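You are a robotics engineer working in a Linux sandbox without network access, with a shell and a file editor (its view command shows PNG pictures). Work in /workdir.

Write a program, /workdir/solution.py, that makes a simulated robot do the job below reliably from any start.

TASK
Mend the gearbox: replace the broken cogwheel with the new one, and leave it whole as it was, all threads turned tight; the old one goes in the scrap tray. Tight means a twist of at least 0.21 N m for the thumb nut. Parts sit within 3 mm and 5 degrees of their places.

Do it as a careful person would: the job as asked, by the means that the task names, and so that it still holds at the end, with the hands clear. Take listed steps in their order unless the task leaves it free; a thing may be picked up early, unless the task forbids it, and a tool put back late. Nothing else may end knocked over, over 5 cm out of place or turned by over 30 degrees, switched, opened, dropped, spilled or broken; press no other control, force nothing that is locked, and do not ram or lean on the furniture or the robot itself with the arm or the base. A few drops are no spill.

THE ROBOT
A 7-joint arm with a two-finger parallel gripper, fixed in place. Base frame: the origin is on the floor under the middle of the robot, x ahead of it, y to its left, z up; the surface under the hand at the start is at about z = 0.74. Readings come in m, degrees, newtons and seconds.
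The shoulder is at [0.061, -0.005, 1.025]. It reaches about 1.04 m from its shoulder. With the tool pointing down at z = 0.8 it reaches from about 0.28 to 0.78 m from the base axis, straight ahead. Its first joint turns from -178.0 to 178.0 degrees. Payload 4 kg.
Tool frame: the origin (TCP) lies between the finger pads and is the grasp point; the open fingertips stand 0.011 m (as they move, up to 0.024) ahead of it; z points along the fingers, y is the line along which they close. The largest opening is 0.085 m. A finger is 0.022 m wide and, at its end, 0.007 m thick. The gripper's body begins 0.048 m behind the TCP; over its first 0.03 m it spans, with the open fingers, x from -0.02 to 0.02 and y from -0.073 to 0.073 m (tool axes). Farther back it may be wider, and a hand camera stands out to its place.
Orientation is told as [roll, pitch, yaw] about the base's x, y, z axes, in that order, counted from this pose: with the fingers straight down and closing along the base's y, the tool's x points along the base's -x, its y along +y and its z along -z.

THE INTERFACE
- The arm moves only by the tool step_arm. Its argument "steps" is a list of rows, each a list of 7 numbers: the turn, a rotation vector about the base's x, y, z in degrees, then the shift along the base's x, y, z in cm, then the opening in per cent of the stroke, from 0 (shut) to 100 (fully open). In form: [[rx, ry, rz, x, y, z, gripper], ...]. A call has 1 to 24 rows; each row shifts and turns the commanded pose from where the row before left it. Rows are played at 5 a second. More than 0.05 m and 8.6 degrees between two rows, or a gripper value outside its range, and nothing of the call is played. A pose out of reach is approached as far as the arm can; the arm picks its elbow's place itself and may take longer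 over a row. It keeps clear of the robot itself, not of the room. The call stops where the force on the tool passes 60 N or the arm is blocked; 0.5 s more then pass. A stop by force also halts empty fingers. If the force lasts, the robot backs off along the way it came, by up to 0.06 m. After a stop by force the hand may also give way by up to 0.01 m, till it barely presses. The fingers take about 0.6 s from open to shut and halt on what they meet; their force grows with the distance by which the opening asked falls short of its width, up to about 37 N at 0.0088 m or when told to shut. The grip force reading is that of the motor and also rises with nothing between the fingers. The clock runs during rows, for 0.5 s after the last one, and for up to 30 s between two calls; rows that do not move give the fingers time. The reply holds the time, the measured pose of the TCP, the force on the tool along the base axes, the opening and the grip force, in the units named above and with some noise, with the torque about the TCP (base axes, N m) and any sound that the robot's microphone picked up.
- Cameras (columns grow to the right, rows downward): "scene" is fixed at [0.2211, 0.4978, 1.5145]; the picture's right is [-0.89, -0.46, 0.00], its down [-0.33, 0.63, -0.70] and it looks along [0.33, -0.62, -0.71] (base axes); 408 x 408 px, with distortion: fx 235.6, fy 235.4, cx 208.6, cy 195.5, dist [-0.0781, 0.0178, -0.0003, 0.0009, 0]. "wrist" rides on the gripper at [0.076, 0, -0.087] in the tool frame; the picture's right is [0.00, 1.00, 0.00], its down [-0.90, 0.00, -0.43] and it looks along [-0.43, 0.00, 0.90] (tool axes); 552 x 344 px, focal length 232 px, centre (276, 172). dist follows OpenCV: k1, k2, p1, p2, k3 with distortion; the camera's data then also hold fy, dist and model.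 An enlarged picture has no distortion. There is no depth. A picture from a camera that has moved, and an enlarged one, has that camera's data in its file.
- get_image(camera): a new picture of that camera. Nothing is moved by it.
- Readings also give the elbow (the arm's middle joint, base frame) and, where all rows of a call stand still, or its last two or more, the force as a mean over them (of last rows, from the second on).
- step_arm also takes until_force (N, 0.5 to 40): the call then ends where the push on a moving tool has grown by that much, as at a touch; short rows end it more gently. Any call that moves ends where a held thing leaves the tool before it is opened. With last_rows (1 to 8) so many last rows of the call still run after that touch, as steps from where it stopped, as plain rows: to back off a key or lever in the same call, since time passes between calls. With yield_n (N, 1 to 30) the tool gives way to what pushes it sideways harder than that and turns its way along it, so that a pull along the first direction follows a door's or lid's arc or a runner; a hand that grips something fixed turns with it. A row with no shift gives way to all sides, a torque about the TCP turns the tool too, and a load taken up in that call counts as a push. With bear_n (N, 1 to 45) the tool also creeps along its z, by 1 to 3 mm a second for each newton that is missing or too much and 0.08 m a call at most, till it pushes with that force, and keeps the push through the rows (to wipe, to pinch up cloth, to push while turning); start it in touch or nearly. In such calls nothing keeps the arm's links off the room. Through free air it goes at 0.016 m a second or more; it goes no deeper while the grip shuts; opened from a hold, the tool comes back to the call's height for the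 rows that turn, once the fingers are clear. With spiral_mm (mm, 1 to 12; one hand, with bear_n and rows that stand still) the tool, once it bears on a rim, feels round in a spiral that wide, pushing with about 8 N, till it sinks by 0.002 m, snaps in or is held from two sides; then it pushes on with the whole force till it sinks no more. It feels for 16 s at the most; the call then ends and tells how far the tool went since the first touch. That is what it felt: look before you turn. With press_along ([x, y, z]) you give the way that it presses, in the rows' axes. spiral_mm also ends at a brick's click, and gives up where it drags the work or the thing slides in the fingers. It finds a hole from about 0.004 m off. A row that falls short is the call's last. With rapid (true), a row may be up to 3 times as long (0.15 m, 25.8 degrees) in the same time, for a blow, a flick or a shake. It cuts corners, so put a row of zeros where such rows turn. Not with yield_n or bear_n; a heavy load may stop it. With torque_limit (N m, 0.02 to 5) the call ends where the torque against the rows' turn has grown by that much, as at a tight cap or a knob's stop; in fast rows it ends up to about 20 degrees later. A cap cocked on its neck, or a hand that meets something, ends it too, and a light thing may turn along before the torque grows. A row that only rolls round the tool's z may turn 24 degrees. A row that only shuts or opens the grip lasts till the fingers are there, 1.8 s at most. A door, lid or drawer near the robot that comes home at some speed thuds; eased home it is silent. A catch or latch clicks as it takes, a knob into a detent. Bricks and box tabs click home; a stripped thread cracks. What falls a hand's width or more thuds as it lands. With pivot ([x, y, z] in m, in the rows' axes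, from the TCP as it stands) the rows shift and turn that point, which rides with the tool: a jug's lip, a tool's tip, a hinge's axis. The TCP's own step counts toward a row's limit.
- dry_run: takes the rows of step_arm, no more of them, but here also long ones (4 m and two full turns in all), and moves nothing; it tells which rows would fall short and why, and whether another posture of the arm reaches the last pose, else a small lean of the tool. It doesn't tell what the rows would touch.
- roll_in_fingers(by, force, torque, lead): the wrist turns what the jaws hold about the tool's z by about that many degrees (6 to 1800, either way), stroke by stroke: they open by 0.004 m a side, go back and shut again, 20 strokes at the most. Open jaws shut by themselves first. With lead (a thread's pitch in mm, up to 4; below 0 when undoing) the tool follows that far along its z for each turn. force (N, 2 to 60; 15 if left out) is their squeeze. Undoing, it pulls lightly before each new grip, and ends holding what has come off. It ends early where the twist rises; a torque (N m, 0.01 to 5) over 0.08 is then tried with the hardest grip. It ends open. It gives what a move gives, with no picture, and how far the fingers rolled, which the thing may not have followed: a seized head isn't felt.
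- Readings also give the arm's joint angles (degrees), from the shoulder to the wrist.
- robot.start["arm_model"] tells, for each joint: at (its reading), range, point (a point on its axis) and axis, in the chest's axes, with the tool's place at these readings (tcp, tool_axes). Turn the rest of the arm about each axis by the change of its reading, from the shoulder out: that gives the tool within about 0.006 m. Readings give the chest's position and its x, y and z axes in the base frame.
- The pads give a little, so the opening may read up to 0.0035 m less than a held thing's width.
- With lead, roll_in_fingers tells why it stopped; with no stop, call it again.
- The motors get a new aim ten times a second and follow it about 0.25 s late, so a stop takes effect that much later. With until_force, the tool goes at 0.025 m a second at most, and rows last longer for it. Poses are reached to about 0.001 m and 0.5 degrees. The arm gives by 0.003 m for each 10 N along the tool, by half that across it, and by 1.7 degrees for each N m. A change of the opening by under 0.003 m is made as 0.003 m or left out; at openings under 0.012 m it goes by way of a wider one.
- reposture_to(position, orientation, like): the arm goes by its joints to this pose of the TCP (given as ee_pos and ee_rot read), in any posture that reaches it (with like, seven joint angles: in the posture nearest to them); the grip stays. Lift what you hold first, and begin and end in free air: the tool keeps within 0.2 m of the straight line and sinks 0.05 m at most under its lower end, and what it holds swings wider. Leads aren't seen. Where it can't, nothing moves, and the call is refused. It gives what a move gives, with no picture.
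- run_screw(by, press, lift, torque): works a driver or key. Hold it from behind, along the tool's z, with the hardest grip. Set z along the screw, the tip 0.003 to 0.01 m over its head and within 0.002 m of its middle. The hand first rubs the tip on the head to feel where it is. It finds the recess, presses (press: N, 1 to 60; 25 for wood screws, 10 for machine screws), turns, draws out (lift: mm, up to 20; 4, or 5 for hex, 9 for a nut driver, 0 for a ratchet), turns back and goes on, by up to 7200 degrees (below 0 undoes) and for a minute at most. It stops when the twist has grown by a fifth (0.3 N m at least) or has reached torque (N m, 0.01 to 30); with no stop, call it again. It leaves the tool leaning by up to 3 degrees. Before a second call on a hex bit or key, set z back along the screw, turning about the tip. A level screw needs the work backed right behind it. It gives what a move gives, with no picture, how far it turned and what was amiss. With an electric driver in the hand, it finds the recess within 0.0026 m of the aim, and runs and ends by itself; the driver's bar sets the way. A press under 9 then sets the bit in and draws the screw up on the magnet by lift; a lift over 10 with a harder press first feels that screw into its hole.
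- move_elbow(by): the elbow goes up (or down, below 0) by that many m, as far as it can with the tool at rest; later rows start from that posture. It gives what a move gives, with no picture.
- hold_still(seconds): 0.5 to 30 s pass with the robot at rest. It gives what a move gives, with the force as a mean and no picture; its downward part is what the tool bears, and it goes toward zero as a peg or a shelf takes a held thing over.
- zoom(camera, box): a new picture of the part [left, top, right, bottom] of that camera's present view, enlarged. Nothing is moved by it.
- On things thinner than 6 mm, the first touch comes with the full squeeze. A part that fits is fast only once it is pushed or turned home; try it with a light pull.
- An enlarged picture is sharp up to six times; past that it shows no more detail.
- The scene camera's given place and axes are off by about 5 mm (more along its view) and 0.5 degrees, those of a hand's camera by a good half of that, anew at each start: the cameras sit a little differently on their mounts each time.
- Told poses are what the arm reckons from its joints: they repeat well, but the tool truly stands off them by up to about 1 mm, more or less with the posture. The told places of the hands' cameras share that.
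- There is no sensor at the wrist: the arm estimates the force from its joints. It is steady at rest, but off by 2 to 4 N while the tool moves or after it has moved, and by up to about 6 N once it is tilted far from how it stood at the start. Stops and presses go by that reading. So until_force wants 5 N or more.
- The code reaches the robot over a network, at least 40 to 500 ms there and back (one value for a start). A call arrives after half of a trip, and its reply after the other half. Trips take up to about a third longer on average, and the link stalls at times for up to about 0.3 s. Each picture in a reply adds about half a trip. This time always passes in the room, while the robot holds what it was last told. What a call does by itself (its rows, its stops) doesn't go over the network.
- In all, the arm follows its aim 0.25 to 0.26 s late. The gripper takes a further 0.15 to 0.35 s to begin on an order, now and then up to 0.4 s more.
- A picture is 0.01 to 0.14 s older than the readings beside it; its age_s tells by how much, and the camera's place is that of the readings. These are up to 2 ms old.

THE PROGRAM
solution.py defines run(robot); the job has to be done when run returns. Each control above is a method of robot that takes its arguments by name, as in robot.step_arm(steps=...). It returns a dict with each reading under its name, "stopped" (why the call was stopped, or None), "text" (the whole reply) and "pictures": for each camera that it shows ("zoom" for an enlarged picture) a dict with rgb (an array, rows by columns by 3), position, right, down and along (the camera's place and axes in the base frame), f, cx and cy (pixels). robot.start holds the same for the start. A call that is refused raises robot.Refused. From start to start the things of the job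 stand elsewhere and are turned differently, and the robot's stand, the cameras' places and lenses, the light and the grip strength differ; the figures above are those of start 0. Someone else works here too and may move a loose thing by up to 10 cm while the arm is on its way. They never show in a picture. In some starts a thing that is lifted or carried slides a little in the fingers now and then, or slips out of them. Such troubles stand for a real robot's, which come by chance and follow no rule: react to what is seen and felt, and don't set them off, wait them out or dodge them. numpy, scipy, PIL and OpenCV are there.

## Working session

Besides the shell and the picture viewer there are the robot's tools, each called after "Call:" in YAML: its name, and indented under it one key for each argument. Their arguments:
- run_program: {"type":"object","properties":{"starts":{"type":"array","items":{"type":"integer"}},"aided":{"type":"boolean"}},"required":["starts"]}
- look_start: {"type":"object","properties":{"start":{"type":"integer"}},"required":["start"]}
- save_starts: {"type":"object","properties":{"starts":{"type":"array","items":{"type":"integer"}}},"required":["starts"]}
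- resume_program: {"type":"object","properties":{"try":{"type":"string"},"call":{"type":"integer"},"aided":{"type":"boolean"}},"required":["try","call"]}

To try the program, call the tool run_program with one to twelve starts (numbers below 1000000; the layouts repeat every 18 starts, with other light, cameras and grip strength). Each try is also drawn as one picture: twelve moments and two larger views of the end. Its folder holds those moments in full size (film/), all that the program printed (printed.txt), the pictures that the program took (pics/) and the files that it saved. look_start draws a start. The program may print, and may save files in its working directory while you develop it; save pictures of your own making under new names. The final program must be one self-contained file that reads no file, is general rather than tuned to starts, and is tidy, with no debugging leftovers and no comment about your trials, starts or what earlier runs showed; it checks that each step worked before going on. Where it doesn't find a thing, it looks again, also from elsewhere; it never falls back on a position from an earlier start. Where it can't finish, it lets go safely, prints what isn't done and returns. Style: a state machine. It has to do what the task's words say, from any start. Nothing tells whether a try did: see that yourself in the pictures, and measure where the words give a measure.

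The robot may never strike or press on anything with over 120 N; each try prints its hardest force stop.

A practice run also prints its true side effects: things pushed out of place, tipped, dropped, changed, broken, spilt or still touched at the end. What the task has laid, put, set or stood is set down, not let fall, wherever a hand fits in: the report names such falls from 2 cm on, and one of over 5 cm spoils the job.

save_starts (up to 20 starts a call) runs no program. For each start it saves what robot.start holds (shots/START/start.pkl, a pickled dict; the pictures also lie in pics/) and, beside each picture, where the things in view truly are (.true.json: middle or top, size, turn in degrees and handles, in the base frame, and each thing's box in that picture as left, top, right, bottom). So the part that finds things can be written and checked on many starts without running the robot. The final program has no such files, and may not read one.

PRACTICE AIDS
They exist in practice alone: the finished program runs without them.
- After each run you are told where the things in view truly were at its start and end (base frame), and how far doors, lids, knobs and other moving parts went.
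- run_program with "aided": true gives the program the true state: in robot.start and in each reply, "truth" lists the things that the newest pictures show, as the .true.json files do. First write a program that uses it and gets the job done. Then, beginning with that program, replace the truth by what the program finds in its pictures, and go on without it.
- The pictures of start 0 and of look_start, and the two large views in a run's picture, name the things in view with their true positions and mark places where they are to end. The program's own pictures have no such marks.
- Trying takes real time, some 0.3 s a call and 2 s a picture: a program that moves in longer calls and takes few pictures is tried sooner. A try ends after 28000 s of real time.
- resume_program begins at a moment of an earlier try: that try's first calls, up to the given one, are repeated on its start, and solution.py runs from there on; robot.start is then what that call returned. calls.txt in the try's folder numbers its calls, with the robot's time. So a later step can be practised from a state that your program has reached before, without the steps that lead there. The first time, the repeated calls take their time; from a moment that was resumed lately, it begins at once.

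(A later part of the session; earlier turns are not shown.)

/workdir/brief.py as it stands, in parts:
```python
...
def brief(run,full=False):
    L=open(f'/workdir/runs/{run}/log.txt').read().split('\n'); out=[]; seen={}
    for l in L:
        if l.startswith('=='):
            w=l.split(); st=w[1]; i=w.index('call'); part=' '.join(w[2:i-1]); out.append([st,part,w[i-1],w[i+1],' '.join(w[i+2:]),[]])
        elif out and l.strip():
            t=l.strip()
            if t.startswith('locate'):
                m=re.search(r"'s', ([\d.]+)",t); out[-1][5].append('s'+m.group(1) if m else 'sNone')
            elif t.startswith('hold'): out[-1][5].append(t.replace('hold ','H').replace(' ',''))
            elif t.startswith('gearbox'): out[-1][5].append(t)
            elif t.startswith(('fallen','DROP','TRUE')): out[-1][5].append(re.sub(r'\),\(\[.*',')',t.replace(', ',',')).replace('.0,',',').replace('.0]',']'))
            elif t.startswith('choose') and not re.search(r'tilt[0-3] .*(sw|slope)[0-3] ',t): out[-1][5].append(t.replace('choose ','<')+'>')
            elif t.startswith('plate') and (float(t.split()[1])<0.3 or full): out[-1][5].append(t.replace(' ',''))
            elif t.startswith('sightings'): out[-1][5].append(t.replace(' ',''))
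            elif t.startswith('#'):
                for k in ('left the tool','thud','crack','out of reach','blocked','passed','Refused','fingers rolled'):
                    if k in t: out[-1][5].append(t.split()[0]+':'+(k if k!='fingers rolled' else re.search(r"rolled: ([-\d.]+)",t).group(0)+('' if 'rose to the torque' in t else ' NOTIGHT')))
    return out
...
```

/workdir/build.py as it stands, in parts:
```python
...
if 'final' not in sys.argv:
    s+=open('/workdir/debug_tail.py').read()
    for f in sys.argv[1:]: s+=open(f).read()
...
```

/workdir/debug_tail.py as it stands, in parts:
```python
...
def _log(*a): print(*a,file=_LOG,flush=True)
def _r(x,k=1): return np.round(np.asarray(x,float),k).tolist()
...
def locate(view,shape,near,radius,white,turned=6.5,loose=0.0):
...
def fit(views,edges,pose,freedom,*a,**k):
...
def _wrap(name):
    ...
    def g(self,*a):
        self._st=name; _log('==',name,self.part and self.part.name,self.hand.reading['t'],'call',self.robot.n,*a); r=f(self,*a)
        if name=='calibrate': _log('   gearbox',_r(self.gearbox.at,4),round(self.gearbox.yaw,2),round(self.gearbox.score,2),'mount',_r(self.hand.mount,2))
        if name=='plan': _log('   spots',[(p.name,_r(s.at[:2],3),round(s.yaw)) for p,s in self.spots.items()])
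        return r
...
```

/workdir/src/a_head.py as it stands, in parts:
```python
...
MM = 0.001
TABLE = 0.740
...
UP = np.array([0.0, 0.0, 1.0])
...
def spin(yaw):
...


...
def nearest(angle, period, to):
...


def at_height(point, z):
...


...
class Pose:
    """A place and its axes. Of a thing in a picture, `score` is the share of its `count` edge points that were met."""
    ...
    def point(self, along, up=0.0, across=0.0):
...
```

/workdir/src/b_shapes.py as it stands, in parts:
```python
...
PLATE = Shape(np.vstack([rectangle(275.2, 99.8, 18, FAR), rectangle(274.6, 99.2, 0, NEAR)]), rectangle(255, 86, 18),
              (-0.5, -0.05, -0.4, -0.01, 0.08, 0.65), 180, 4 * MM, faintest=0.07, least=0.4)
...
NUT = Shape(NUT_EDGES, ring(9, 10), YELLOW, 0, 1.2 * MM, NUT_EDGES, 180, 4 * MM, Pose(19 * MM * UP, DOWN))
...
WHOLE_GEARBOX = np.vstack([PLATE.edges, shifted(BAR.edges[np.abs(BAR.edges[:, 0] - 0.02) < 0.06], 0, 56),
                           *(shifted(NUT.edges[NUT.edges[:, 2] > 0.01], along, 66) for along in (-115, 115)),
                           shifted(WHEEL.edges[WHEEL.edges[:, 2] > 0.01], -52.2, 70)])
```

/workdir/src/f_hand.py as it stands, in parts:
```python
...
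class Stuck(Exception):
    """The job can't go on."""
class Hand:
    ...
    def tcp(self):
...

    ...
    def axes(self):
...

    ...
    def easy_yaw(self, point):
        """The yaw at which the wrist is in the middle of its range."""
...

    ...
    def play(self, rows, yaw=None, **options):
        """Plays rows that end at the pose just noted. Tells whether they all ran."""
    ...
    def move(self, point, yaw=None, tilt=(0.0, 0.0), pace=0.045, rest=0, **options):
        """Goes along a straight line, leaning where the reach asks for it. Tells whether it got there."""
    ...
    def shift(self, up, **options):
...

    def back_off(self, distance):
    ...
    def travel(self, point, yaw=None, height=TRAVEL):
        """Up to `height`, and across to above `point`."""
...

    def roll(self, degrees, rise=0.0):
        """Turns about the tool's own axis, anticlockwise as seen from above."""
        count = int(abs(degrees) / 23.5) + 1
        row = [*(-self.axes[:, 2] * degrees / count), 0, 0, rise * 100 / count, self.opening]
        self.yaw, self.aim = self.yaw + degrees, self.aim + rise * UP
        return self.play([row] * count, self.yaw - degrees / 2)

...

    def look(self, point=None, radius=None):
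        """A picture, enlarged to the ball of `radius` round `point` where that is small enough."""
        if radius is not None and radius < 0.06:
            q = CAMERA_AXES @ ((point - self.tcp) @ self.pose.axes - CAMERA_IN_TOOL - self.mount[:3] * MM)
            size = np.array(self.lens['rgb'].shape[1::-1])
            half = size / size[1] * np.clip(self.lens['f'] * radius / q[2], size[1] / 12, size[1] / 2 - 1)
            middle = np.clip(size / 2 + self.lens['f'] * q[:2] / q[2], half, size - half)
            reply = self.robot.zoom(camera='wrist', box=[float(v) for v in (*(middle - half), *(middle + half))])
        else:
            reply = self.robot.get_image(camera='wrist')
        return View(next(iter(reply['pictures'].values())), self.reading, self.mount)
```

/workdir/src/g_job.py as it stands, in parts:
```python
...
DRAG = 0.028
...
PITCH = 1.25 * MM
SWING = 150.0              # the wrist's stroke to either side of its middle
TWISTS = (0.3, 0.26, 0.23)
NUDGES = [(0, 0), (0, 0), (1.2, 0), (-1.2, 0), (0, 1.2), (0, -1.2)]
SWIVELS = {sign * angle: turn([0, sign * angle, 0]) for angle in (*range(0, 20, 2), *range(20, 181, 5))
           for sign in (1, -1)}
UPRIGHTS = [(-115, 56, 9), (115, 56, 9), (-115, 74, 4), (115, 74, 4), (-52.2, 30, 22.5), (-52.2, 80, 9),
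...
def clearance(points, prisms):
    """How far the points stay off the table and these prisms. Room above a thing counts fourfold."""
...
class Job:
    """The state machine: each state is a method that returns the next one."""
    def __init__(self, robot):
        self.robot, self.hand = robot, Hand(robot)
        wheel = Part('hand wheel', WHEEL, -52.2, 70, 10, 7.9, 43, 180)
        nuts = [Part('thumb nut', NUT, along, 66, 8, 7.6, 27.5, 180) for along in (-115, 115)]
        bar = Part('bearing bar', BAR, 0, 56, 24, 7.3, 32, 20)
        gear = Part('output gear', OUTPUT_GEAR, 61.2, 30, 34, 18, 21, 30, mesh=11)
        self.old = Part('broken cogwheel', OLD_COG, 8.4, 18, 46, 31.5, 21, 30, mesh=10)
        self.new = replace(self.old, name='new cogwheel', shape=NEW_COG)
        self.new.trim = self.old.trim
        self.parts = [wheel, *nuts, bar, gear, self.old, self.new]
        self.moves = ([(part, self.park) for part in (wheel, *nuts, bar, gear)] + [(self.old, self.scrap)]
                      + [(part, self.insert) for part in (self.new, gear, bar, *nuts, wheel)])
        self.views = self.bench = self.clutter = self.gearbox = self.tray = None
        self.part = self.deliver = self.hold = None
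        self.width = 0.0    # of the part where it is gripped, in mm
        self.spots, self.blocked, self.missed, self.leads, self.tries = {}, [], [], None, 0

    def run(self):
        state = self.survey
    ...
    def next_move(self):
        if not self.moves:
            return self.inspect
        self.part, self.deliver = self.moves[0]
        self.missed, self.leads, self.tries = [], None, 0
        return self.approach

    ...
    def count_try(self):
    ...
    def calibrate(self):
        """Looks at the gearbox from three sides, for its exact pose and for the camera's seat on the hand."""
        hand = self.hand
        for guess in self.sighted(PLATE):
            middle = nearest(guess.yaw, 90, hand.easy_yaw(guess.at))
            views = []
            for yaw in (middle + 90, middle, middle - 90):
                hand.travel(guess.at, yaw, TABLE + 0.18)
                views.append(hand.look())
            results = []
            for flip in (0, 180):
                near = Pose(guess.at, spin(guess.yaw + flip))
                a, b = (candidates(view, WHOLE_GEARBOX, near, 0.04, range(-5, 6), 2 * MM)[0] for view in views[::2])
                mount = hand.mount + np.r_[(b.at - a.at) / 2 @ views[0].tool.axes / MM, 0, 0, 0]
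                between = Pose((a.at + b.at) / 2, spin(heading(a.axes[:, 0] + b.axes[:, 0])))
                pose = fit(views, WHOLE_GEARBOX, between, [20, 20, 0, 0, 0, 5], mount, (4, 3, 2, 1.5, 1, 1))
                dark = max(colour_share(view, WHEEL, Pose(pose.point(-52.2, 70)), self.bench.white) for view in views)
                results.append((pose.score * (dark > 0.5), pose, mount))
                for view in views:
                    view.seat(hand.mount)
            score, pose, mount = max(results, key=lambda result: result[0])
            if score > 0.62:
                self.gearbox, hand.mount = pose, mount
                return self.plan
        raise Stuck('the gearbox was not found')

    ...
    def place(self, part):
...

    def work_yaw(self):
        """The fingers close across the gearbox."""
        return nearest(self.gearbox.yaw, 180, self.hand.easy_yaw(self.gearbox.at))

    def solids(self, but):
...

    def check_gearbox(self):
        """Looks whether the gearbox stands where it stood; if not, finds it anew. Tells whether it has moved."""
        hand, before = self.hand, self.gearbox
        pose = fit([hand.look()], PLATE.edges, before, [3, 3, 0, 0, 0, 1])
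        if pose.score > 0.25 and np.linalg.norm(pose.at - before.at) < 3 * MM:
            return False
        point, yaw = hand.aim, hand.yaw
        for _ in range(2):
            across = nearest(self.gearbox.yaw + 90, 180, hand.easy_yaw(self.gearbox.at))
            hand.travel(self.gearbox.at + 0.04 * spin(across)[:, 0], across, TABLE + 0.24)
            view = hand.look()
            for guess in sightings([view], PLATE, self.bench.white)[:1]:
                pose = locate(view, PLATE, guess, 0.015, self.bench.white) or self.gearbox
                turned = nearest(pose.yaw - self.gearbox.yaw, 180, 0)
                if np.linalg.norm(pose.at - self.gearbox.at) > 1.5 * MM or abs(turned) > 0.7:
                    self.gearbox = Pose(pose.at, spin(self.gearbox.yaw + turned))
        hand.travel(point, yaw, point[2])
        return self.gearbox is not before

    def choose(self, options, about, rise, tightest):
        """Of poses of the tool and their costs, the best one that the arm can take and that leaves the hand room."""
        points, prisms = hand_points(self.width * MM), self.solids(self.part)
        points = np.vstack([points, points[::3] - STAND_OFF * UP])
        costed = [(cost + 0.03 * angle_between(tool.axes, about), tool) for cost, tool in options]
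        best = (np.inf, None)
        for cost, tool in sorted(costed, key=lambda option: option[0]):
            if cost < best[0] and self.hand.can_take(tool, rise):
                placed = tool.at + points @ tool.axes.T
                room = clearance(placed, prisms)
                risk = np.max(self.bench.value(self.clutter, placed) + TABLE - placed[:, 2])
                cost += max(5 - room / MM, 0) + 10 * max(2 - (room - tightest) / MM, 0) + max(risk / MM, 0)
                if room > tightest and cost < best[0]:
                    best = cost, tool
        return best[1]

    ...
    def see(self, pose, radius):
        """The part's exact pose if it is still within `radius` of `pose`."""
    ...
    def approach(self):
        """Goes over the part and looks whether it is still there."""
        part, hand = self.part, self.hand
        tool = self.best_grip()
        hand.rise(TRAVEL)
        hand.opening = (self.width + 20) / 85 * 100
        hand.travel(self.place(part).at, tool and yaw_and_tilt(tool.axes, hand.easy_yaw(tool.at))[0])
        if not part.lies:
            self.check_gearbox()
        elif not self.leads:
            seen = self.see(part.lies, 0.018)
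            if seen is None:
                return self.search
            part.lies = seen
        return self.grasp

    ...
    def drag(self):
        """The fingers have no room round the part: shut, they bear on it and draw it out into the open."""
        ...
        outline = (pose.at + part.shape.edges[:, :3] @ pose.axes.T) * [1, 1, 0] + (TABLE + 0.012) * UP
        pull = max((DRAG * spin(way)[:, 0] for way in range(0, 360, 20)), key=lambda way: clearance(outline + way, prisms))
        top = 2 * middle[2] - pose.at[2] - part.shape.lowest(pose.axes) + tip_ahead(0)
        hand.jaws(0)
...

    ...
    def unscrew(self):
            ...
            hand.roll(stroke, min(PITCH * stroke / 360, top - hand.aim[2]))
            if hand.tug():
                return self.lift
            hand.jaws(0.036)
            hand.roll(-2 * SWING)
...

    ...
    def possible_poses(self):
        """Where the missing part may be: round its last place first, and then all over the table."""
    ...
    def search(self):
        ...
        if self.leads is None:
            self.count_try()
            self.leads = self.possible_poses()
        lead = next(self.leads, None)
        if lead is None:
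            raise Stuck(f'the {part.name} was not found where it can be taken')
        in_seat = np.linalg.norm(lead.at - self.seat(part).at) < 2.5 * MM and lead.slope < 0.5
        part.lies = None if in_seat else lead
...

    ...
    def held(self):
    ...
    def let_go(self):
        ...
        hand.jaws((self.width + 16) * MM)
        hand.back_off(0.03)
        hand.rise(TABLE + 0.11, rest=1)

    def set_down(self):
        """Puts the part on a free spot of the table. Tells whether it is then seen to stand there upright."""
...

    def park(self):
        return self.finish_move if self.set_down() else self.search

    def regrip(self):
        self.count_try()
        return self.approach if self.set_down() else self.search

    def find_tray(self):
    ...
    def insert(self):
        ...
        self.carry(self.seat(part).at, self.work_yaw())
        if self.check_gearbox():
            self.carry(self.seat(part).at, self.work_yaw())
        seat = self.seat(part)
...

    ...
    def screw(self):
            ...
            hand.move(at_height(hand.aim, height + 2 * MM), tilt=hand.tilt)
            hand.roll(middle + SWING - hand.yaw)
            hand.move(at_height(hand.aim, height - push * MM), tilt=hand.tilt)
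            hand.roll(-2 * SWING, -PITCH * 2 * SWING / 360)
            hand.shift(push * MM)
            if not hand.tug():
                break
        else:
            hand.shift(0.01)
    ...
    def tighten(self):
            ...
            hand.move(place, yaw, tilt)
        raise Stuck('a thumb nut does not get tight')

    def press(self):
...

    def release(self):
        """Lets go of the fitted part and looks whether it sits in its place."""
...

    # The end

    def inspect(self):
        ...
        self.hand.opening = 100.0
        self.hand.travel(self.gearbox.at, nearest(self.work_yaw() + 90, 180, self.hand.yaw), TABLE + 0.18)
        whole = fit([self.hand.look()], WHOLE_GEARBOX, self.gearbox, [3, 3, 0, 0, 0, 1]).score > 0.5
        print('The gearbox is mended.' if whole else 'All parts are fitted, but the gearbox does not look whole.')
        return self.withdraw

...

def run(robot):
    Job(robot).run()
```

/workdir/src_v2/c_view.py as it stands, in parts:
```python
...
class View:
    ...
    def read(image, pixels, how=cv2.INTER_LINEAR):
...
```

```bash
cd /workdir; rm -rf src_v3; cp -r src src_v3; python3 - <<'E'
import re
p='src/f_hand.py'; s=open(p).read()
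a=s.index('    def roll('); b=s.index('    def look(')
s=s[:a]+'''    def roll(self, degrees, rise=0.0, pivot=np.zeros(3)):
        """Turns about the tool's own axis, anticlockwise as seen from above. `pivot` is in the tool's frame."""
        count = int(abs(degrees) / 23.5) + 1
        row = [*(-self.axes[:, 2] * degrees / count), 0, 0, rise * 100 / count, self.opening]
        arm = self.axes @ pivot
        self.yaw += degrees
        self.aim = self.aim + arm - self.axes @ pivot + rise * UP
        return self.play([row] * count, self.yaw - degrees / 2, pivot=arm.tolist())

    def tug(self, play):
        """Pulls lightly on what is held. If it comes along by more than `play`, the hand stays up and True is told."""
        before = self.tcp[2]
        self.shift(3.5 * MM, rest=1)
        if self.tcp[2] - before > play:
            return True
        self.shift(-3.5 * MM)
        return False

'''+s[b:]
open(p,'w').write(s)

p='src/g_job.py'; s=open(p).read()
def rep(a,b,n=1):
    global s
    assert s.count(a)==n,(a,s.count(a)); s=s.replace(a,b)
rep("""TWISTS = (0.3, 0.26, 0.23)
""","""TWISTS = (0.3, 0.26, 0.23)
THREAD_PLAY = 0.8 * MM     # how far a nut on its thread follows a tug
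SNAP_PLAY = 1.6 * MM       # and the hand wheel, once it has snapped in
""")
rep("""        self.width = 0.0    # of the part where it is gripped, in mm
""","""        self.width = 0.0               # of the part where it is gripped, in mm
        self.facing = 0.0              # the wrist's easiest yaw, counted from the gearbox's
        self.bias = Pose(np.zeros(3))  # from the base plate as it looks from above to the gearbox's exact pose
""")
rep("""        self.part, self.deliver = self.moves[0]
""","""        self.part, self.deliver = self.moves[0]
""")
rep("""                self.gearbox, hand.mount = pose, mount
                return self.plan
""","""                self.gearbox, hand.mount, self.facing = pose, mount, hand.easy_yaw(pose.at) - pose.yaw
                self.bias = self.sight_plate().inverse @ pose
                return self.plan
""")
rep('''    def work_yaw(self):
        """The fingers close across the gearbox."""
        return nearest(self.gearbox.yaw, 180, self.hand.easy_yaw(self.gearbox.at))
''','''    def work_yaw(self, turned=0):
        """The yaw at which the fingers close across the gearbox or, turned by 90, along it."""
        return nearest(self.gearbox.yaw + nearest(turned, 180, self.facing), 360, self.hand.easy_yaw(self.gearbox.at))
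''')
a=s.index('    def check_gearbox('); b=s.index('    def choose(')
s=s[:a]+'''    def view_from_above(self, pose):
        """A picture of the gearbox at this pose, with the camera over the base plate so that no wall of it shows."""
        yaw = nearest(pose.yaw + 90, 180, self.work_yaw(90))
        self.hand.travel(pose.at + 0.045 * spin(yaw)[:, 0], yaw, TABLE + 0.19)
        return self.hand.look()

    def sight_plate(self):
        pose = self.gearbox @ self.bias.inverse
        for _ in range(3):
            before, view = pose, self.view_from_above(pose)
            for radius, turned in ((0.11, 30), (0.008, 2)):
                pose = locate(view, PLATE, pose, radius, self.bench.white, turned) or pose
            if np.linalg.norm(pose.at - before.at) < 0.01:
                break
        return pose

    def follow_gearbox(self):
        """The gearbox stands loose, so work on it can push it along: notes where it is now."""
        pose = self.sight_plate() @ self.bias
        if max(np.linalg.norm(pose.point(end) - self.gearbox.point(end)) for end in (-115, 115)) > 0.8 * MM:
            self.gearbox = pose

    def gearbox_in_place(self):
        """A quick look from where the hand is. If that leaves a doubt, the gearbox is found anew."""
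        pose = fit([self.hand.look()], PLATE.edges, self.gearbox, [3, 3, 0, 0, 0, 1])
        if pose.score > 0.25 and np.linalg.norm(pose.at - self.gearbox.at) < 3 * MM:
            return True
        self.follow_gearbox()
        return False

'''+s[b:]
rep("""        if not part.lies:
            self.check_gearbox()
        elif not self.leads:
""","""        if not part.lies:
            if not self.gearbox_in_place():
                hand.travel(self.seat(part).at, self.work_yaw())
        elif not self.leads:
""")
rep("""        if self.check_gearbox():
""","""        if not self.gearbox_in_place():
""")
rep("""            if hand.tug():
                return self.lift
""","""            if hand.tug(THREAD_PLAY):
                return self.lift
""")
rep("""            self.count_try()
            self.leads = self.possible_poses()
""","""            self.count_try()
            self.follow_gearbox()
            self.leads = self.possible_poses()
""")
rep("""    def park(self):
        return self.finish_move if self.set_down() else self.search
""","""    def park(self):
        if not self.set_down():
            return self.search
        if self.part.shape is NUT:
            self.follow_gearbox()
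        return self.finish_move
""")
rep("""        self.count_try()
        return self.approach if self.set_down() else self.search
""","""        self.count_try()
        if not self.set_down():
            return self.search
        self.follow_gearbox()
        return self.approach
""")
rep("""            hand.roll(middle + SWING - hand.yaw)
            hand.move(at_height(hand.aim, height - push * MM), tilt=hand.tilt)
            hand.roll(-2 * SWING, -PITCH * 2 * SWING / 360)
            hand.shift(push * MM)
            if not hand.tug():
""","""            hand.roll(middle + SWING - hand.yaw, pivot=self.hold.at)
            hand.move(at_height(hand.aim, height - push * MM), tilt=hand.tilt)
            hand.roll(-2 * SWING, -PITCH * 2 * SWING / 360, self.hold.at)
            hand.shift(push * MM)
            if not hand.tug(THREAD_PLAY):
""")
rep("""        raise Stuck('a thumb nut does not get tight')
""","""        hand.back_off(0.03)
        return self.search
""")
rep("""            if not hand.tug():
                return self.release
""","""            if not hand.tug(SNAP_PLAY):
                return self.release
""")
a=s.index('    def release('); b=s.index('    # The end')
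s=s[:a]+'''    def is_seated(self):
        seat = self.seat(self.part)
        self.hand.travel(seat.at, self.work_yaw())
        seen = self.see(seat, 0.006)
        return seen is not None and np.linalg.norm(seen.at - seat.at) < 2.5 * MM

    def release(self):
        """Lets go of the fitted part and looks whether it sits in its place."""
        self.part.lies = None
        self.let_go()
        if self.part.shape is not NUT and self.is_seated():
            return self.finish_move
        self.follow_gearbox()
        return self.finish_move if self.is_seated() else self.search

'''+s[b:]
rep("""        self.hand.travel(self.gearbox.at, nearest(self.work_yaw() + 90, 180, self.hand.yaw), TABLE + 0.18)
        whole = fit([self.hand.look()], WHOLE_GEARBOX, self.gearbox, [3, 3, 0, 0, 0, 1]).score > 0.5
""","""        whole = fit([self.view_from_above(self.gearbox)], WHOLE_GEARBOX, self.gearbox, [3, 3, 0, 0, 0, 1]).score > 0.5
""")
rep("""        pull = max((DRAG * spin(way)[:, 0] for way in range(0, 360, 20)), key=lambda way: clearance(outline + way, prisms))
""","""        ways = [DRAG * spin(way)[:, 0] for way in range(0, 360, 20)]
        pull = max(ways, key=lambda way: clearance(outline + way, prisms))
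""")
open(p,'w').write(s)

p='debug_tail.py'; s=open(p).read()
s=s.replace("def run(robot):","""_fg=Job.follow_gearbox
def _follow(self):
    _quiet[0]=1; b=self.gearbox; sp=Job.sight_plate; got=[]
    self.sight_plate=lambda: got.append(sp(self)) or got[-1]
    _fg(self); del self.sight_plate; _quiet[0]=0; p=got[0]@self.bias
    _log('      follow',[_r(((p.point(u)-b.point(u))@b.axes)[:2]*1000) for u in (-115,115)],'s%.2f'%got[0].score,'MOVED' if self.gearbox is not b else '')
Job.follow_gearbox=_follow
def run(robot):""")
s=s.replace("'mount',_r(self.hand.mount,2))","'mount',_r(self.hand.mount,2),'bias',_r(self.bias.at*1000),round(self.bias.yaw,2))")
open(p,'w').write(s)
p='brief.py'; s=open(p).read()
s=s.replace("            elif t.startswith('sightings')","            elif t.startswith('follow'): out[-1][5].append(('p' if 'MOVED' in t else '')+t.replace(' ','').replace('follow','F'))\n            elif t.startswith('sightings')")
open(p,'w').write(s)
E
python3 build.py; awk 'length>120{print FILENAME": "FNR}' src/*.py; cat brief2.py
```

```text
1686 lines
import sys,re
from brief import brief
for run in sys.argv[1:]:
    o=brief(run.replace('runs/','')); print('#####',run,o[-1][2],'s',o[-1][3],'calls'); line=''; on=False
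    for st,part,t,c,x,ev in o:
        ev=[e for e in ev if not e.startswith('sightings') and not re.fullmatch(r's(0\.[7-9]\d?|1\.0)',e) and not('rolled' in e and 'NOT' not in e)]
        ev=[re.sub(r'fallen \[\(\[[-\d.,]+\],','f(',re.sub(r'TRUE \(\[[-\d.,]+\],','T(',e)).replace('fallen []','f-') for e in ev]
        ev=[e for e in ev if not e.startswith('HTrue') or max(abs(float(v)) for v in re.findall(r'-?\d+\.\d',e)[:2]+re.findall(r'-?\d+\.\d',e)[3:5])>3]
        if st=='approach': ev=[e for e in ev if e[0]!='<']
        if st in('calibrate','recover'): 
            if st=='recover' and 'DROP' not in line[-30:]: line+=f' | SLIP#{c}'
            continue
        if any('DROP' in e for e in ev) or (ev or st in('search','miss','drag','tip','regrip','give_up')) and part!=on:
            if line: print(line)
            line=' '+part+':'; on=part
        if ev or st in('search','miss','drag','tip','regrip','give_up'): line+=f" | {st}#{c} {x} "+' '.join(ev)
    print(line)
```

```bash
cd /workdir; python3 brief.py runs/030_start130 runs/030_start128| cut -c1-330; awk '/#296 /{p=1} p{print} /#372 /{exit}' runs/030_start130/log.txt | cut -c1-170 | head -110
```

```text
##### runs/030_start130 1175.3 s 618 calls
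  scrap broken cogwheel 490.2 #247  s0.53 HTrue[-0.7,0.2,49.5][0.4,0.1]s0.87 <yaw-0 tilt8 cam+0.1 slope8 room32> s0.83 s0.71
  insert output gear 587.6 #306  HTrue[1.8,-0.1,34.2][0.2,0.1]s0.87 HTrue[1.8,-0.1,34.2][0.4,0.1]s0.89 HTrue[2.1,-0.3,34.2][0.1,0.6]s0.90 HTrue[1.7,-0.3,34.1][0.2,0.5]s0.87 HTrue[1.8,-0.2,34.2][0.0,0.4]s0.85 HTrue[-0.1,-0.2,36.4][0.2,-0.2]s0.87
##### runs/030_start128 1137.1 s 616 calls
  scrap broken cogwheel 448.7 #247  s0.79 HTrue[-0.0,-0.0,50.7][0.2,-0.2]s0.92 <yaw+1 tilt10 cam+0.2 slope10 room31> s0.93 s0.75
  insert output gear 536.6 #309  HTrue[-0.5,0.1,40.0][0.5,-0.1]s0.95 HTrue[-0.6,0.0,40.1][0.5,-0.1]s0.97
  lift thumb nut 773.0 #437  #439:left the tool
  recover thumb nut 776.4 #439  
  search thumb nut 777.9 #440  fallen [([0.609,-0.393,0.753],90,0.78,166) fallen [([0.609,-0.393,0.753],90,0.82,168)
  approach thumb nut 821.8 #458  <yaw+32 tilt17 cam-0.3 sw75 room4>
  grasp thumb nut 827.0 #459  <yaw+32 tilt17 cam-0.3 sw75 room4>
  regrip thumb nut 840.7 #467  <yaw+23 tilt55 cam+0.8 slope20 room-12> s0.98 fallen [([0.604,-0.258,0.747],0,0.97,178)
  grasp hand wheel 1048.4 #565  sNone
  search hand wheel 1054.7 #569  fallen [([0.568,0.065,0.748],0,0.91,116) fallen [([0.568,0.065,0.748],0,0.91,118)]
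    #296 zoom [([0.596, -0.287, 0.752], -124.0, 0)]
      locate ([0.5953, -0.2872, 0.74], 'd', [-0.0, 0.1, 0.0], 'yaw', np.float64(-118.3), 'slope', 0, 's', 0.97)
== grasp output gear 569.3 call 296
      choose yaw+83 tilt0 cam+0.0 sw0 room48
    #297 1 571.2 [0.5957, -0.287, 0.872] e [0.4, 0.2, 0.0] [0.1, 0.1, -124.7] F [0.0, -2.0, 2.0] w 0.0413 0.0 j [-46.0, 62.0, 61.0] 
    #298 8 574.9 [0.5958, -0.2866, 0.8013] e [0.5, 0.6, -0.5] [0.0, 0.1, -124.7] F [-1.0, 1.0, 2.0] w 0.0413 0.0 j [-43.0, 67.0, 59.0] 
    #299 2 576.3 [0.5956, -0.2867, 0.802] e [0.3, 0.5, 0.2] [0.1, 0.1, -124.7] F [-1.0, 1.0, 2.0] w 0.0413 0.0 j [-43.0, 67.0, 59.0] 
    #300 zoom [([0.596, -0.287, 0.752], -124.0, 0)]
      locate ([0.5953, -0.2877, 0.74], 'd', [0.0, -0.5, 0.0], 'yaw', np.float64(-118.2), 'slope', 0, 's', 0.92)
    #301 2 578.1 [0.5956, -0.2866, 0.802] e [0.3, 1.1, 0.2] [0.1, 0.1, -124.7] F [-1.0, 1.0, 2.0] w 0.0413 0.1 j [-43.0, 67.0, 59.0] 
    #302 2 579.5 [0.5957, -0.2879, 0.8018] e [0.4, -0.2, 0.0] [-0.1, -0.4, -124.7] F [-1.0, 2.0, 1.0] w 0.0413 0.0 j [-43.0, 66.0, 59.0] 
    #303 6 581.5 [0.596, -0.2877, 0.7761] e [0.7, -0.0, -0.7] [-0.1, -0.4, -124.7] F [-1.0, -2.0, 1.0] w 0.0413 0.0 j [-43.0, 67.0, 58.0] 
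    #304 1 583.2 [0.596, -0.2878, 0.7766] e [0.7, -0.1, -0.2] [0.0, -0.4, -124.7] F [-1.0, -2.0, 0.0] w 0.0208 36.8 j [-43.0, 67.0, 58.0] 
== lift output gear 583.2 call 304
    #305 10 586.1 [0.596, -0.2884, 0.8222] e [0.7, -0.7, -0.6] [0.0, -0.4, -124.7] F [-0.0, -2.0, -1.0] w 0.0208 36.9 j [-44.0, 65.0, 60.0] 
    #306 3 587.6 [0.5957, -0.2875, 0.8733] e [0.4, 0.2, -0.6] [-0.1, -0.4, -124.7] F [-0.0, 0.0, -0.0] w 0.0208 36.9 j [-45.0, 62.0, 62.0] 
== insert output gear 587.6 call 306
    #307 5 589.5 [0.5967, -0.1091, 0.8737] e [0.7, 0.1, -0.2] [-0.1, -0.4, -124.7] F [-1.0, 1.0, 0.0] w 0.0208 36.5 j [-47.0, 78.0, 40.0] 
    #308 get_image [([0.597, -0.109, 0.849], -124.0, 0)]
      plate 0.7 [0.4, 0.6, 0.0]
    #309 zoom [([0.597, -0.11, 0.849], -124.0, 0)]
      hold True [1.8, -0.1, 34.2] [0.2, 0.1] s0.87
    #310 2 592.1 [0.5955, -0.1113, 0.8429] e [0.5, -0.5, -0.3] [0.0, -0.4, -124.7] F [-1.0, 0.0, 0.0] w 0.0208 36.3 j [-45.0, 80.0, 39.0] 
    #311 9 594.9 [0.5956, -0.1095, 0.8065] e [0.6, 1.3, 8.2] [-0.2, -0.2, -124.9] F [2.0, 4.0, 1.0] w 0.0208 36.3 j [-43.0, 82.0, 38.0] ['stopped in row 9: the force on t
    #312 2 596.3 [0.5956, -0.1095, 0.8065] e [0.6, 1.3, 8.2] [-0.2, -0.2, -124.9] F [1.0, 4.0, 1.0] w 0.0208 36.9 j [-43.0, 82.0, 38.0] ['stopped in row 2: the force on t
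    #313 1 597.5 [0.5957, -0.1093, 0.808] e [0.7, 1.5, -1.0] [-0.3, 0.0, -124.8] F [4.0, 5.0, -2.0] w 0.0208 36.9 j [-43.0, 82.0, 38.0] 
    #314 1 598.6 [0.5958, -0.1092, 0.8082] e [0.7, 1.6, -0.8] [0.0, -0.1, -120.9] F [-0.0, 5.0, -1.0] w 0.0208 37.4 j [-44.0, 82.0, 41.0] 
    #315 3 600.0 [0.5959, -0.1093, 0.8064] e [0.8, 1.5, 8.2] [0.1, -0.1, -120.9] F [-2.0, 1.0, 2.0] w 0.0208 36.3 j [-43.0, 82.0, 41.0] ['stopped in row 3: the force on t
    #316 2 601.5 [0.5958, -0.1093, 0.8064] e [0.7, 1.5, 8.2] [0.0, -0.1, -120.9] F [-2.0, 0.0, 2.0] w 0.0208 36.7 j [-43.0, 82.0, 41.0] ['stopped in row 2: the force on t
    #317 1 602.6 [0.5955, -0.1093, 0.8084] e [0.4, 1.5, -0.5] [0.0, 0.1, -120.8] F [2.0, 4.0, 0.0] w 0.0208 36.8 j [-43.0, 82.0, 42.0] 
    #318 1 603.7 [0.5957, -0.1093, 0.8093] e [0.5, 1.6, 0.4] [-0.1, -0.1, -117.3] F [-0.0, 4.0, -0.0] w 0.0208 36.7 j [-44.0, 82.0, 45.0] 
    #319 3 605.3 [0.5958, -0.1095, 0.8066] e [0.6, 1.4, 8.4] [0.0, 0.0, -117.3] F [-1.0, 3.0, 1.0] w 0.0208 36.9 j [-44.0, 82.0, 45.0] ['stopped in row 3: the force on th
    #320 2 606.7 [0.5957, -0.1095, 0.8065] e [0.5, 1.4, 8.3] [0.0, -0.1, -117.3] F [-1.0, 3.0, 0.0] w 0.0208 36.8 j [-44.0, 82.0, 45.0] ['stopped in row 2: the force on t
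    #321 1 607.8 [0.5955, -0.1094, 0.8084] e [0.3, 1.5, -0.6] [0.0, 0.1, -117.1] F [2.0, 5.0, -3.0] w 0.0208 37.1 j [-44.0, 82.0, 45.0] 
    #322 1 608.9 [0.5959, -0.1095, 0.8087] e [0.5, 1.4, -0.3] [-0.2, 0.1, -113.2] F [2.0, 6.0, 1.0] w 0.0208 36.8 j [-45.0, 82.0, 49.0] 
    #323 3 610.6 [0.5956, -0.1094, 0.8064] e [0.2, 1.5, 8.2] [-0.1, 0.0, -113.3] F [-0.0, 0.0, 3.0] w 0.0208 37.2 j [-44.0, 82.0, 48.0] ['stopped in row 3: the force on t
    #324 2 612.1 [0.5956, -0.1094, 0.8064] e [0.2, 1.5, 8.2] [-0.1, 0.0, -113.2] F [-0.0, 0.0, 3.0] w 0.0208 37.1 j [-44.0, 82.0, 48.0] ['stopped in row 2: the force on t
    #325 1 613.1 [0.5958, -0.1092, 0.8078] e [0.4, 1.7, -1.1] [-0.1, 0.1, -113.2] F [-0.0, 2.0, 0.0] w 0.0208 36.6 j [-44.0, 82.0, 49.0] 
    #326 1 614.2 [0.596, -0.1096, 0.8088] e [0.5, 1.3, -0.1] [-0.1, 0.3, -109.4] F [-2.0, 2.0, 1.0] w 0.0208 36.5 j [-45.0, 82.0, 52.0] 
    #327 3 615.8 [0.5961, -0.1095, 0.8066] e [0.6, 1.4, 8.4] [-0.2, 0.3, -109.4] F [-3.0, 3.0, 3.0] w 0.0208 37.3 j [-45.0, 82.0, 52.0] ['stopped in row 3: the force on t
    #328 2 617.2 [0.596, -0.1094, 0.8065] e [0.5, 1.5, 8.3] [0.0, 0.1, -109.2] F [-0.0, 3.0, 2.0] w 0.0208 36.7 j [-45.0, 82.0, 52.0] ['stopped in row 2: the force on the
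    #329 1 618.2 [0.5957, -0.1094, 0.808] e [0.2, 1.5, -1.0] [0.0, 0.2, -109.1] F [1.0, 6.0, -2.0] w 0.0208 37.2 j [-45.0, 82.0, 52.0] 
    #330 1 619.3 [0.5959, -0.1094, 0.8081] e [0.3, 1.6, -0.9] [0.2, 0.1, -105.4] F [1.0, 5.0, -0.0] w 0.0208 37.0 j [-46.0, 82.0, 56.0] 
    #331 3 620.8 [0.596, -0.1095, 0.8063] e [0.4, 1.5, 8.1] [0.1, 0.0, -105.5] F [-1.0, 3.0, 1.0] w 0.0208 37.3 j [-45.0, 82.0, 56.0] ['stopped in row 3: the force on the
    #332 2 622.3 [0.596, -0.1095, 0.8063] e [0.4, 1.5, 8.1] [0.1, 0.1, -105.5] F [-0.0, 3.0, 2.0] w 0.0208 37.1 j [-45.0, 82.0, 56.0] ['stopped in row 2: the force on the
    #333 1 623.4 [0.5958, -0.1096, 0.808] e [0.2, 1.4, -0.8] [0.2, 0.3, -105.3] F [3.0, 6.0, -2.0] w 0.0208 36.6 j [-45.0, 82.0, 56.0] 
    #334 1 624.5 [0.5959, -0.1096, 0.8082] e [0.2, 1.4, -0.6] [0.2, 0.1, -101.5] F [2.0, 5.0, -2.0] w 0.0208 37.3 j [-46.0, 82.0, 59.0] 
    #335 5 626.4 [0.5952, -0.1139, 0.8443] e [-0.5, -2.9, 0.5] [0.1, -0.3, -101.7] F [-0.0, 1.0, -1.0] w 0.0208 37.0 j [-47.0, 80.0, 61.0] 
    #336 zoom [([0.596, -0.114, 0.82], -101.0, 0)]
      hold True [1.8, -0.1, 34.2] [0.4, 0.1] s0.89
    #337 4 628.8 [0.5941, -0.1139, 0.8436] e [-0.9, -3.1, 0.4] [0.0, -0.3, -124.9] F [-0.0, 1.0, 1.0] w 0.0208 36.6 j [-41.0, 80.0, 41.0] 
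    #338 2 630.1 [0.5954, -0.1109, 0.8438] e [0.4, -0.1, 0.6] [0.1, 0.2, -124.8] F [-2.0, -1.0, 0.0] w 0.0208 36.3 j [-42.0, 80.0, 41.0] 
    #339 10 632.5 [0.5956, -0.1093, 0.8167] e [0.6, 1.5, 18.5] [0.1, 0.2, -124.8] F [0.0, 1.0, 0.0] w 0.0208 36.8 j [-41.0, 82.0, 40.0] ['stopped in row 8: the force on t
    #340 4 633.9 [0.5957, -0.1093, 0.8165] e [0.7, 1.5, 18.3] [0.0, 0.1, -124.7] F [-1.0, 0.0, 1.0] w 0.0208 36.8 j [-41.0, 82.0, 40.0] ['stopped in row 3: the force on t
    #341 1 635.0 [0.5954, -0.1094, 0.8178] e [0.4, 1.4, -1.2] [0.0, 0.3, -124.6] F [3.0, 4.0, -2.0] w 0.0208 36.5 j [-41.0, 82.0, 40.0] 
    #342 1 636.1 [0.5956, -0.1094, 0.819] e [0.4, 1.4, 0.0] [0.0, 0.4, -120.7] F [2.0, 4.0, -2.0] w 0.0208 36.7 j [-42.0, 82.0, 44.0] 
    #343 5 637.6 [0.5957, -0.1095, 0.8161] e [0.5, 1.3, 17.9] [0.1, 0.4, -120.6] F [-2.0, 1.0, 2.0] w 0.0208 36.6 j [-42.0, 82.0, 43.0] ['stopped in row 3: the force on t
    #344 4 639.1 [0.5957, -0.1095, 0.8162] e [0.5, 1.3, 18.0] [0.2, 0.3, -120.5] F [-2.0, 1.0, 2.0] w 0.0208 36.9 j [-42.0, 82.0, 44.0] ['stopped in row 3: the force on t
    #345 1 640.2 [0.5956, -0.1092, 0.817] e [0.4, 1.6, -1.7] [0.0, 0.1, -120.8] F [2.0, 5.0, -1.0] w 0.0208 36.2 j [-42.0, 82.0, 43.0] 
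    #346 1 641.3 [0.5958, -0.1093, 0.8184] e [0.5, 1.6, -0.3] [-0.1, 0.2, -116.9] F [3.0, 6.0, 1.0] w 0.0208 37.1 j [-42.0, 82.0, 47.0] 
    #347 5 643.3 [0.5958, -0.1092, 0.8064] e [0.5, 1.7, 8.2] [-0.1, 0.0, -117.0] F [0.0, 0.0, 3.0] w 0.0208 36.8 j [-42.0, 82.0, 46.0] ['stopped in row 5: the force on th
    #348 2 644.8 [0.5957, -0.1092, 0.8064] e [0.4, 1.7, 8.2] [-0.1, 0.0, -116.9] F [0.0, 1.0, 3.0] w 0.0208 36.4 j [-42.0, 82.0, 46.0] ['stopped in row 2: the force on th
    #349 1 645.9 [0.5958, -0.1092, 0.8082] e [0.5, 1.7, -0.7] [-0.1, 0.2, -116.8] F [0.0, 4.0, -1.0] w 0.0208 36.9 j [-42.0, 82.0, 47.0] 
    #350 1 646.9 [0.5961, -0.1094, 0.8091] e [0.7, 1.6, 0.2] [-0.2, 0.2, -112.8] F [-0.0, 3.0, 0.0] w 0.0208 36.4 j [-43.0, 82.0, 50.0] 
    #351 3 648.5 [0.596, -0.1095, 0.8064] e [0.6, 1.5, 8.2] [-0.2, 0.4, -112.7] F [-1.0, 3.0, 1.0] w 0.0208 36.7 j [-42.0, 82.0, 51.0] ['stopped in row 3: the force on th
    #352 2 650.0 [0.5958, -0.1095, 0.8062] e [0.4, 1.5, 8.0] [0.2, 0.3, -113.2] F [-1.0, 3.0, 2.0] w 0.0208 37.1 j [-42.0, 82.0, 50.0] ['stopped in row 2: the force on th
    #353 1 651.2 [0.596, -0.1094, 0.8083] e [0.6, 1.6, -0.4] [0.0, 0.3, -112.8] F [1.0, 5.0, -0.0] w 0.0208 36.5 j [-42.0, 82.0, 50.0] 
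    #354 1 652.4 [0.5961, -0.1094, 0.8085] e [0.6, 1.6, -0.2] [0.2, 0.2, -109.2] F [2.0, 4.0, -1.0] w 0.0208 36.8 j [-43.0, 82.0, 54.0] 
    #355 3 654.0 [0.5957, -0.1095, 0.8064] e [0.2, 1.5, 8.2] [0.2, 0.3, -109.2] F [0.0, -1.0, 1.0] w 0.0208 36.7 j [-43.0, 82.0, 54.0] ['stopped in row 3: the force on th
    #356 2 655.5 [0.5957, -0.1095, 0.8064] e [0.2, 1.5, 8.2] [0.2, 0.3, -109.2] F [-0.0, -2.0, 1.0] w 0.0208 36.5 j [-43.0, 82.0, 54.0] ['stopped in row 2: the force on t
    #357 1 656.5 [0.5958, -0.1096, 0.8081] e [0.3, 1.4, -0.8] [0.2, 0.4, -109.1] F [-1.0, 2.0, -1.0] w 0.0208 36.3 j [-43.0, 82.0, 54.0] 
    #358 1 657.7 [0.5959, -0.1095, 0.8088] e [0.3, 1.5, -0.1] [0.2, 0.5, -105.6] F [-3.0, 2.0, -1.0] w 0.0208 36.6 j [-44.0, 82.0, 57.0] 
    #359 3 659.2 [0.5959, -0.1098, 0.8064] e [0.3, 1.2, 8.2] [0.2, 0.5, -105.5] F [-3.0, 2.0, 2.0] w 0.0208 37.0 j [-43.0, 82.0, 57.0] ['stopped in row 3: the force on th
    #360 2 660.7 [0.5958, -0.1098, 0.8064] e [0.2, 1.2, 8.2] [0.2, 0.6, -105.4] F [-3.0, 3.0, 1.0] w 0.0208 36.5 j [-43.0, 82.0, 57.0] ['stopped in row 2: the force on th
    #361 1 661.8 [0.5959, -0.1095, 0.8076] e [0.3, 1.5, -1.3] [0.2, 0.7, -105.3] F [-0.0, 4.0, -1.0] w 0.0208 36.9 j [-43.0, 82.0, 58.0] 
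    #362 1 662.9 [0.596, -0.1096, 0.8081] e [0.2, 1.5, -0.8] [0.2, 0.6, -101.5] F [-2.0, 5.0, -0.0] w 0.0208 36.9 j [-44.0, 82.0, 61.0] 
    #363 5 664.9 [0.5955, -0.1122, 0.8437] e [-0.3, -1.1, -0.3] [0.3, 0.3, -101.6] F [0.0, -0.0, 0.0] w 0.0208 36.9 j [-45.0, 80.0, 63.0] 
    #364 zoom [([0.596, -0.112, 0.82], -101.0, 1)]
      hold True [2.1, -0.3, 34.2] [0.1, 0.6] s0.90
    #365 4 667.3 [0.5942, -0.1134, 0.8431] e [-0.1, -1.3, -0.1] [0.3, -0.3, -124.8] F [-0.0, -1.0, 1.0] w 0.0208 36.7 j [-39.0, 81.0, 42.0] 
    #366 2 668.5 [0.5941, -0.112, 0.8429] e [-0.2, 0.1, -0.3] [-0.3, -0.2, -124.7] F [-2.0, 1.0, -0.0] w 0.0208 36.4 j [-39.0, 80.0, 43.0] 
    #367 9 670.0 [0.5943, -0.1122, 0.8413] e [-0.0, -0.1, 43.1] [-0.3, -0.2, -124.7] F [-2.0, -1.0, 2.0] w 0.0208 37.0 j [-39.0, 80.0, 43.0] ['stopped in row 3: the force
    #368 9 671.5 [0.5944, -0.1123, 0.8413] e [0.1, -0.2, 43.1] [-0.3, -0.3, -124.7] F [-2.0, -0.0, 1.0] w 0.0208 36.7 j [-39.0, 80.0, 43.0] ['stopped in row 3: the force 
    #369 2 672.7 [0.5947, -0.1123, 0.8434] e [0.3, 0.0, 0.2] [-0.2, -0.2, -124.7] F [-2.0, -1.0, -0.0] w 0.0208 36.4 j [-39.0, 80.0, 43.0] 
    #370 zoom [([0.595, -0.112, 0.819], -125.0, 0)]
      hold True [1.7, -0.3, 34.1] [0.2, 0.5] s0.87
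    #371 2 674.6 [0.5957, -0.1093, 0.8428] e [-0.2, 0.5, -0.3] [-0.2, 0.3, -124.7] F [-0.0, -0.0, 1.0] w 0.0208 36.7 j [-39.0, 80.0, 43.0] 
    #372 10 677.2 [0.5959, -0.1093, 0.8164] e [-0.0, 0.5, 18.3] [-0.2, 0.2, -124.7] F [-1.0, 2.0, 2.0] w 0.0208 36.9 j [-38.0, 82.0, 42.0] ['stopped in row 8: the force o
```

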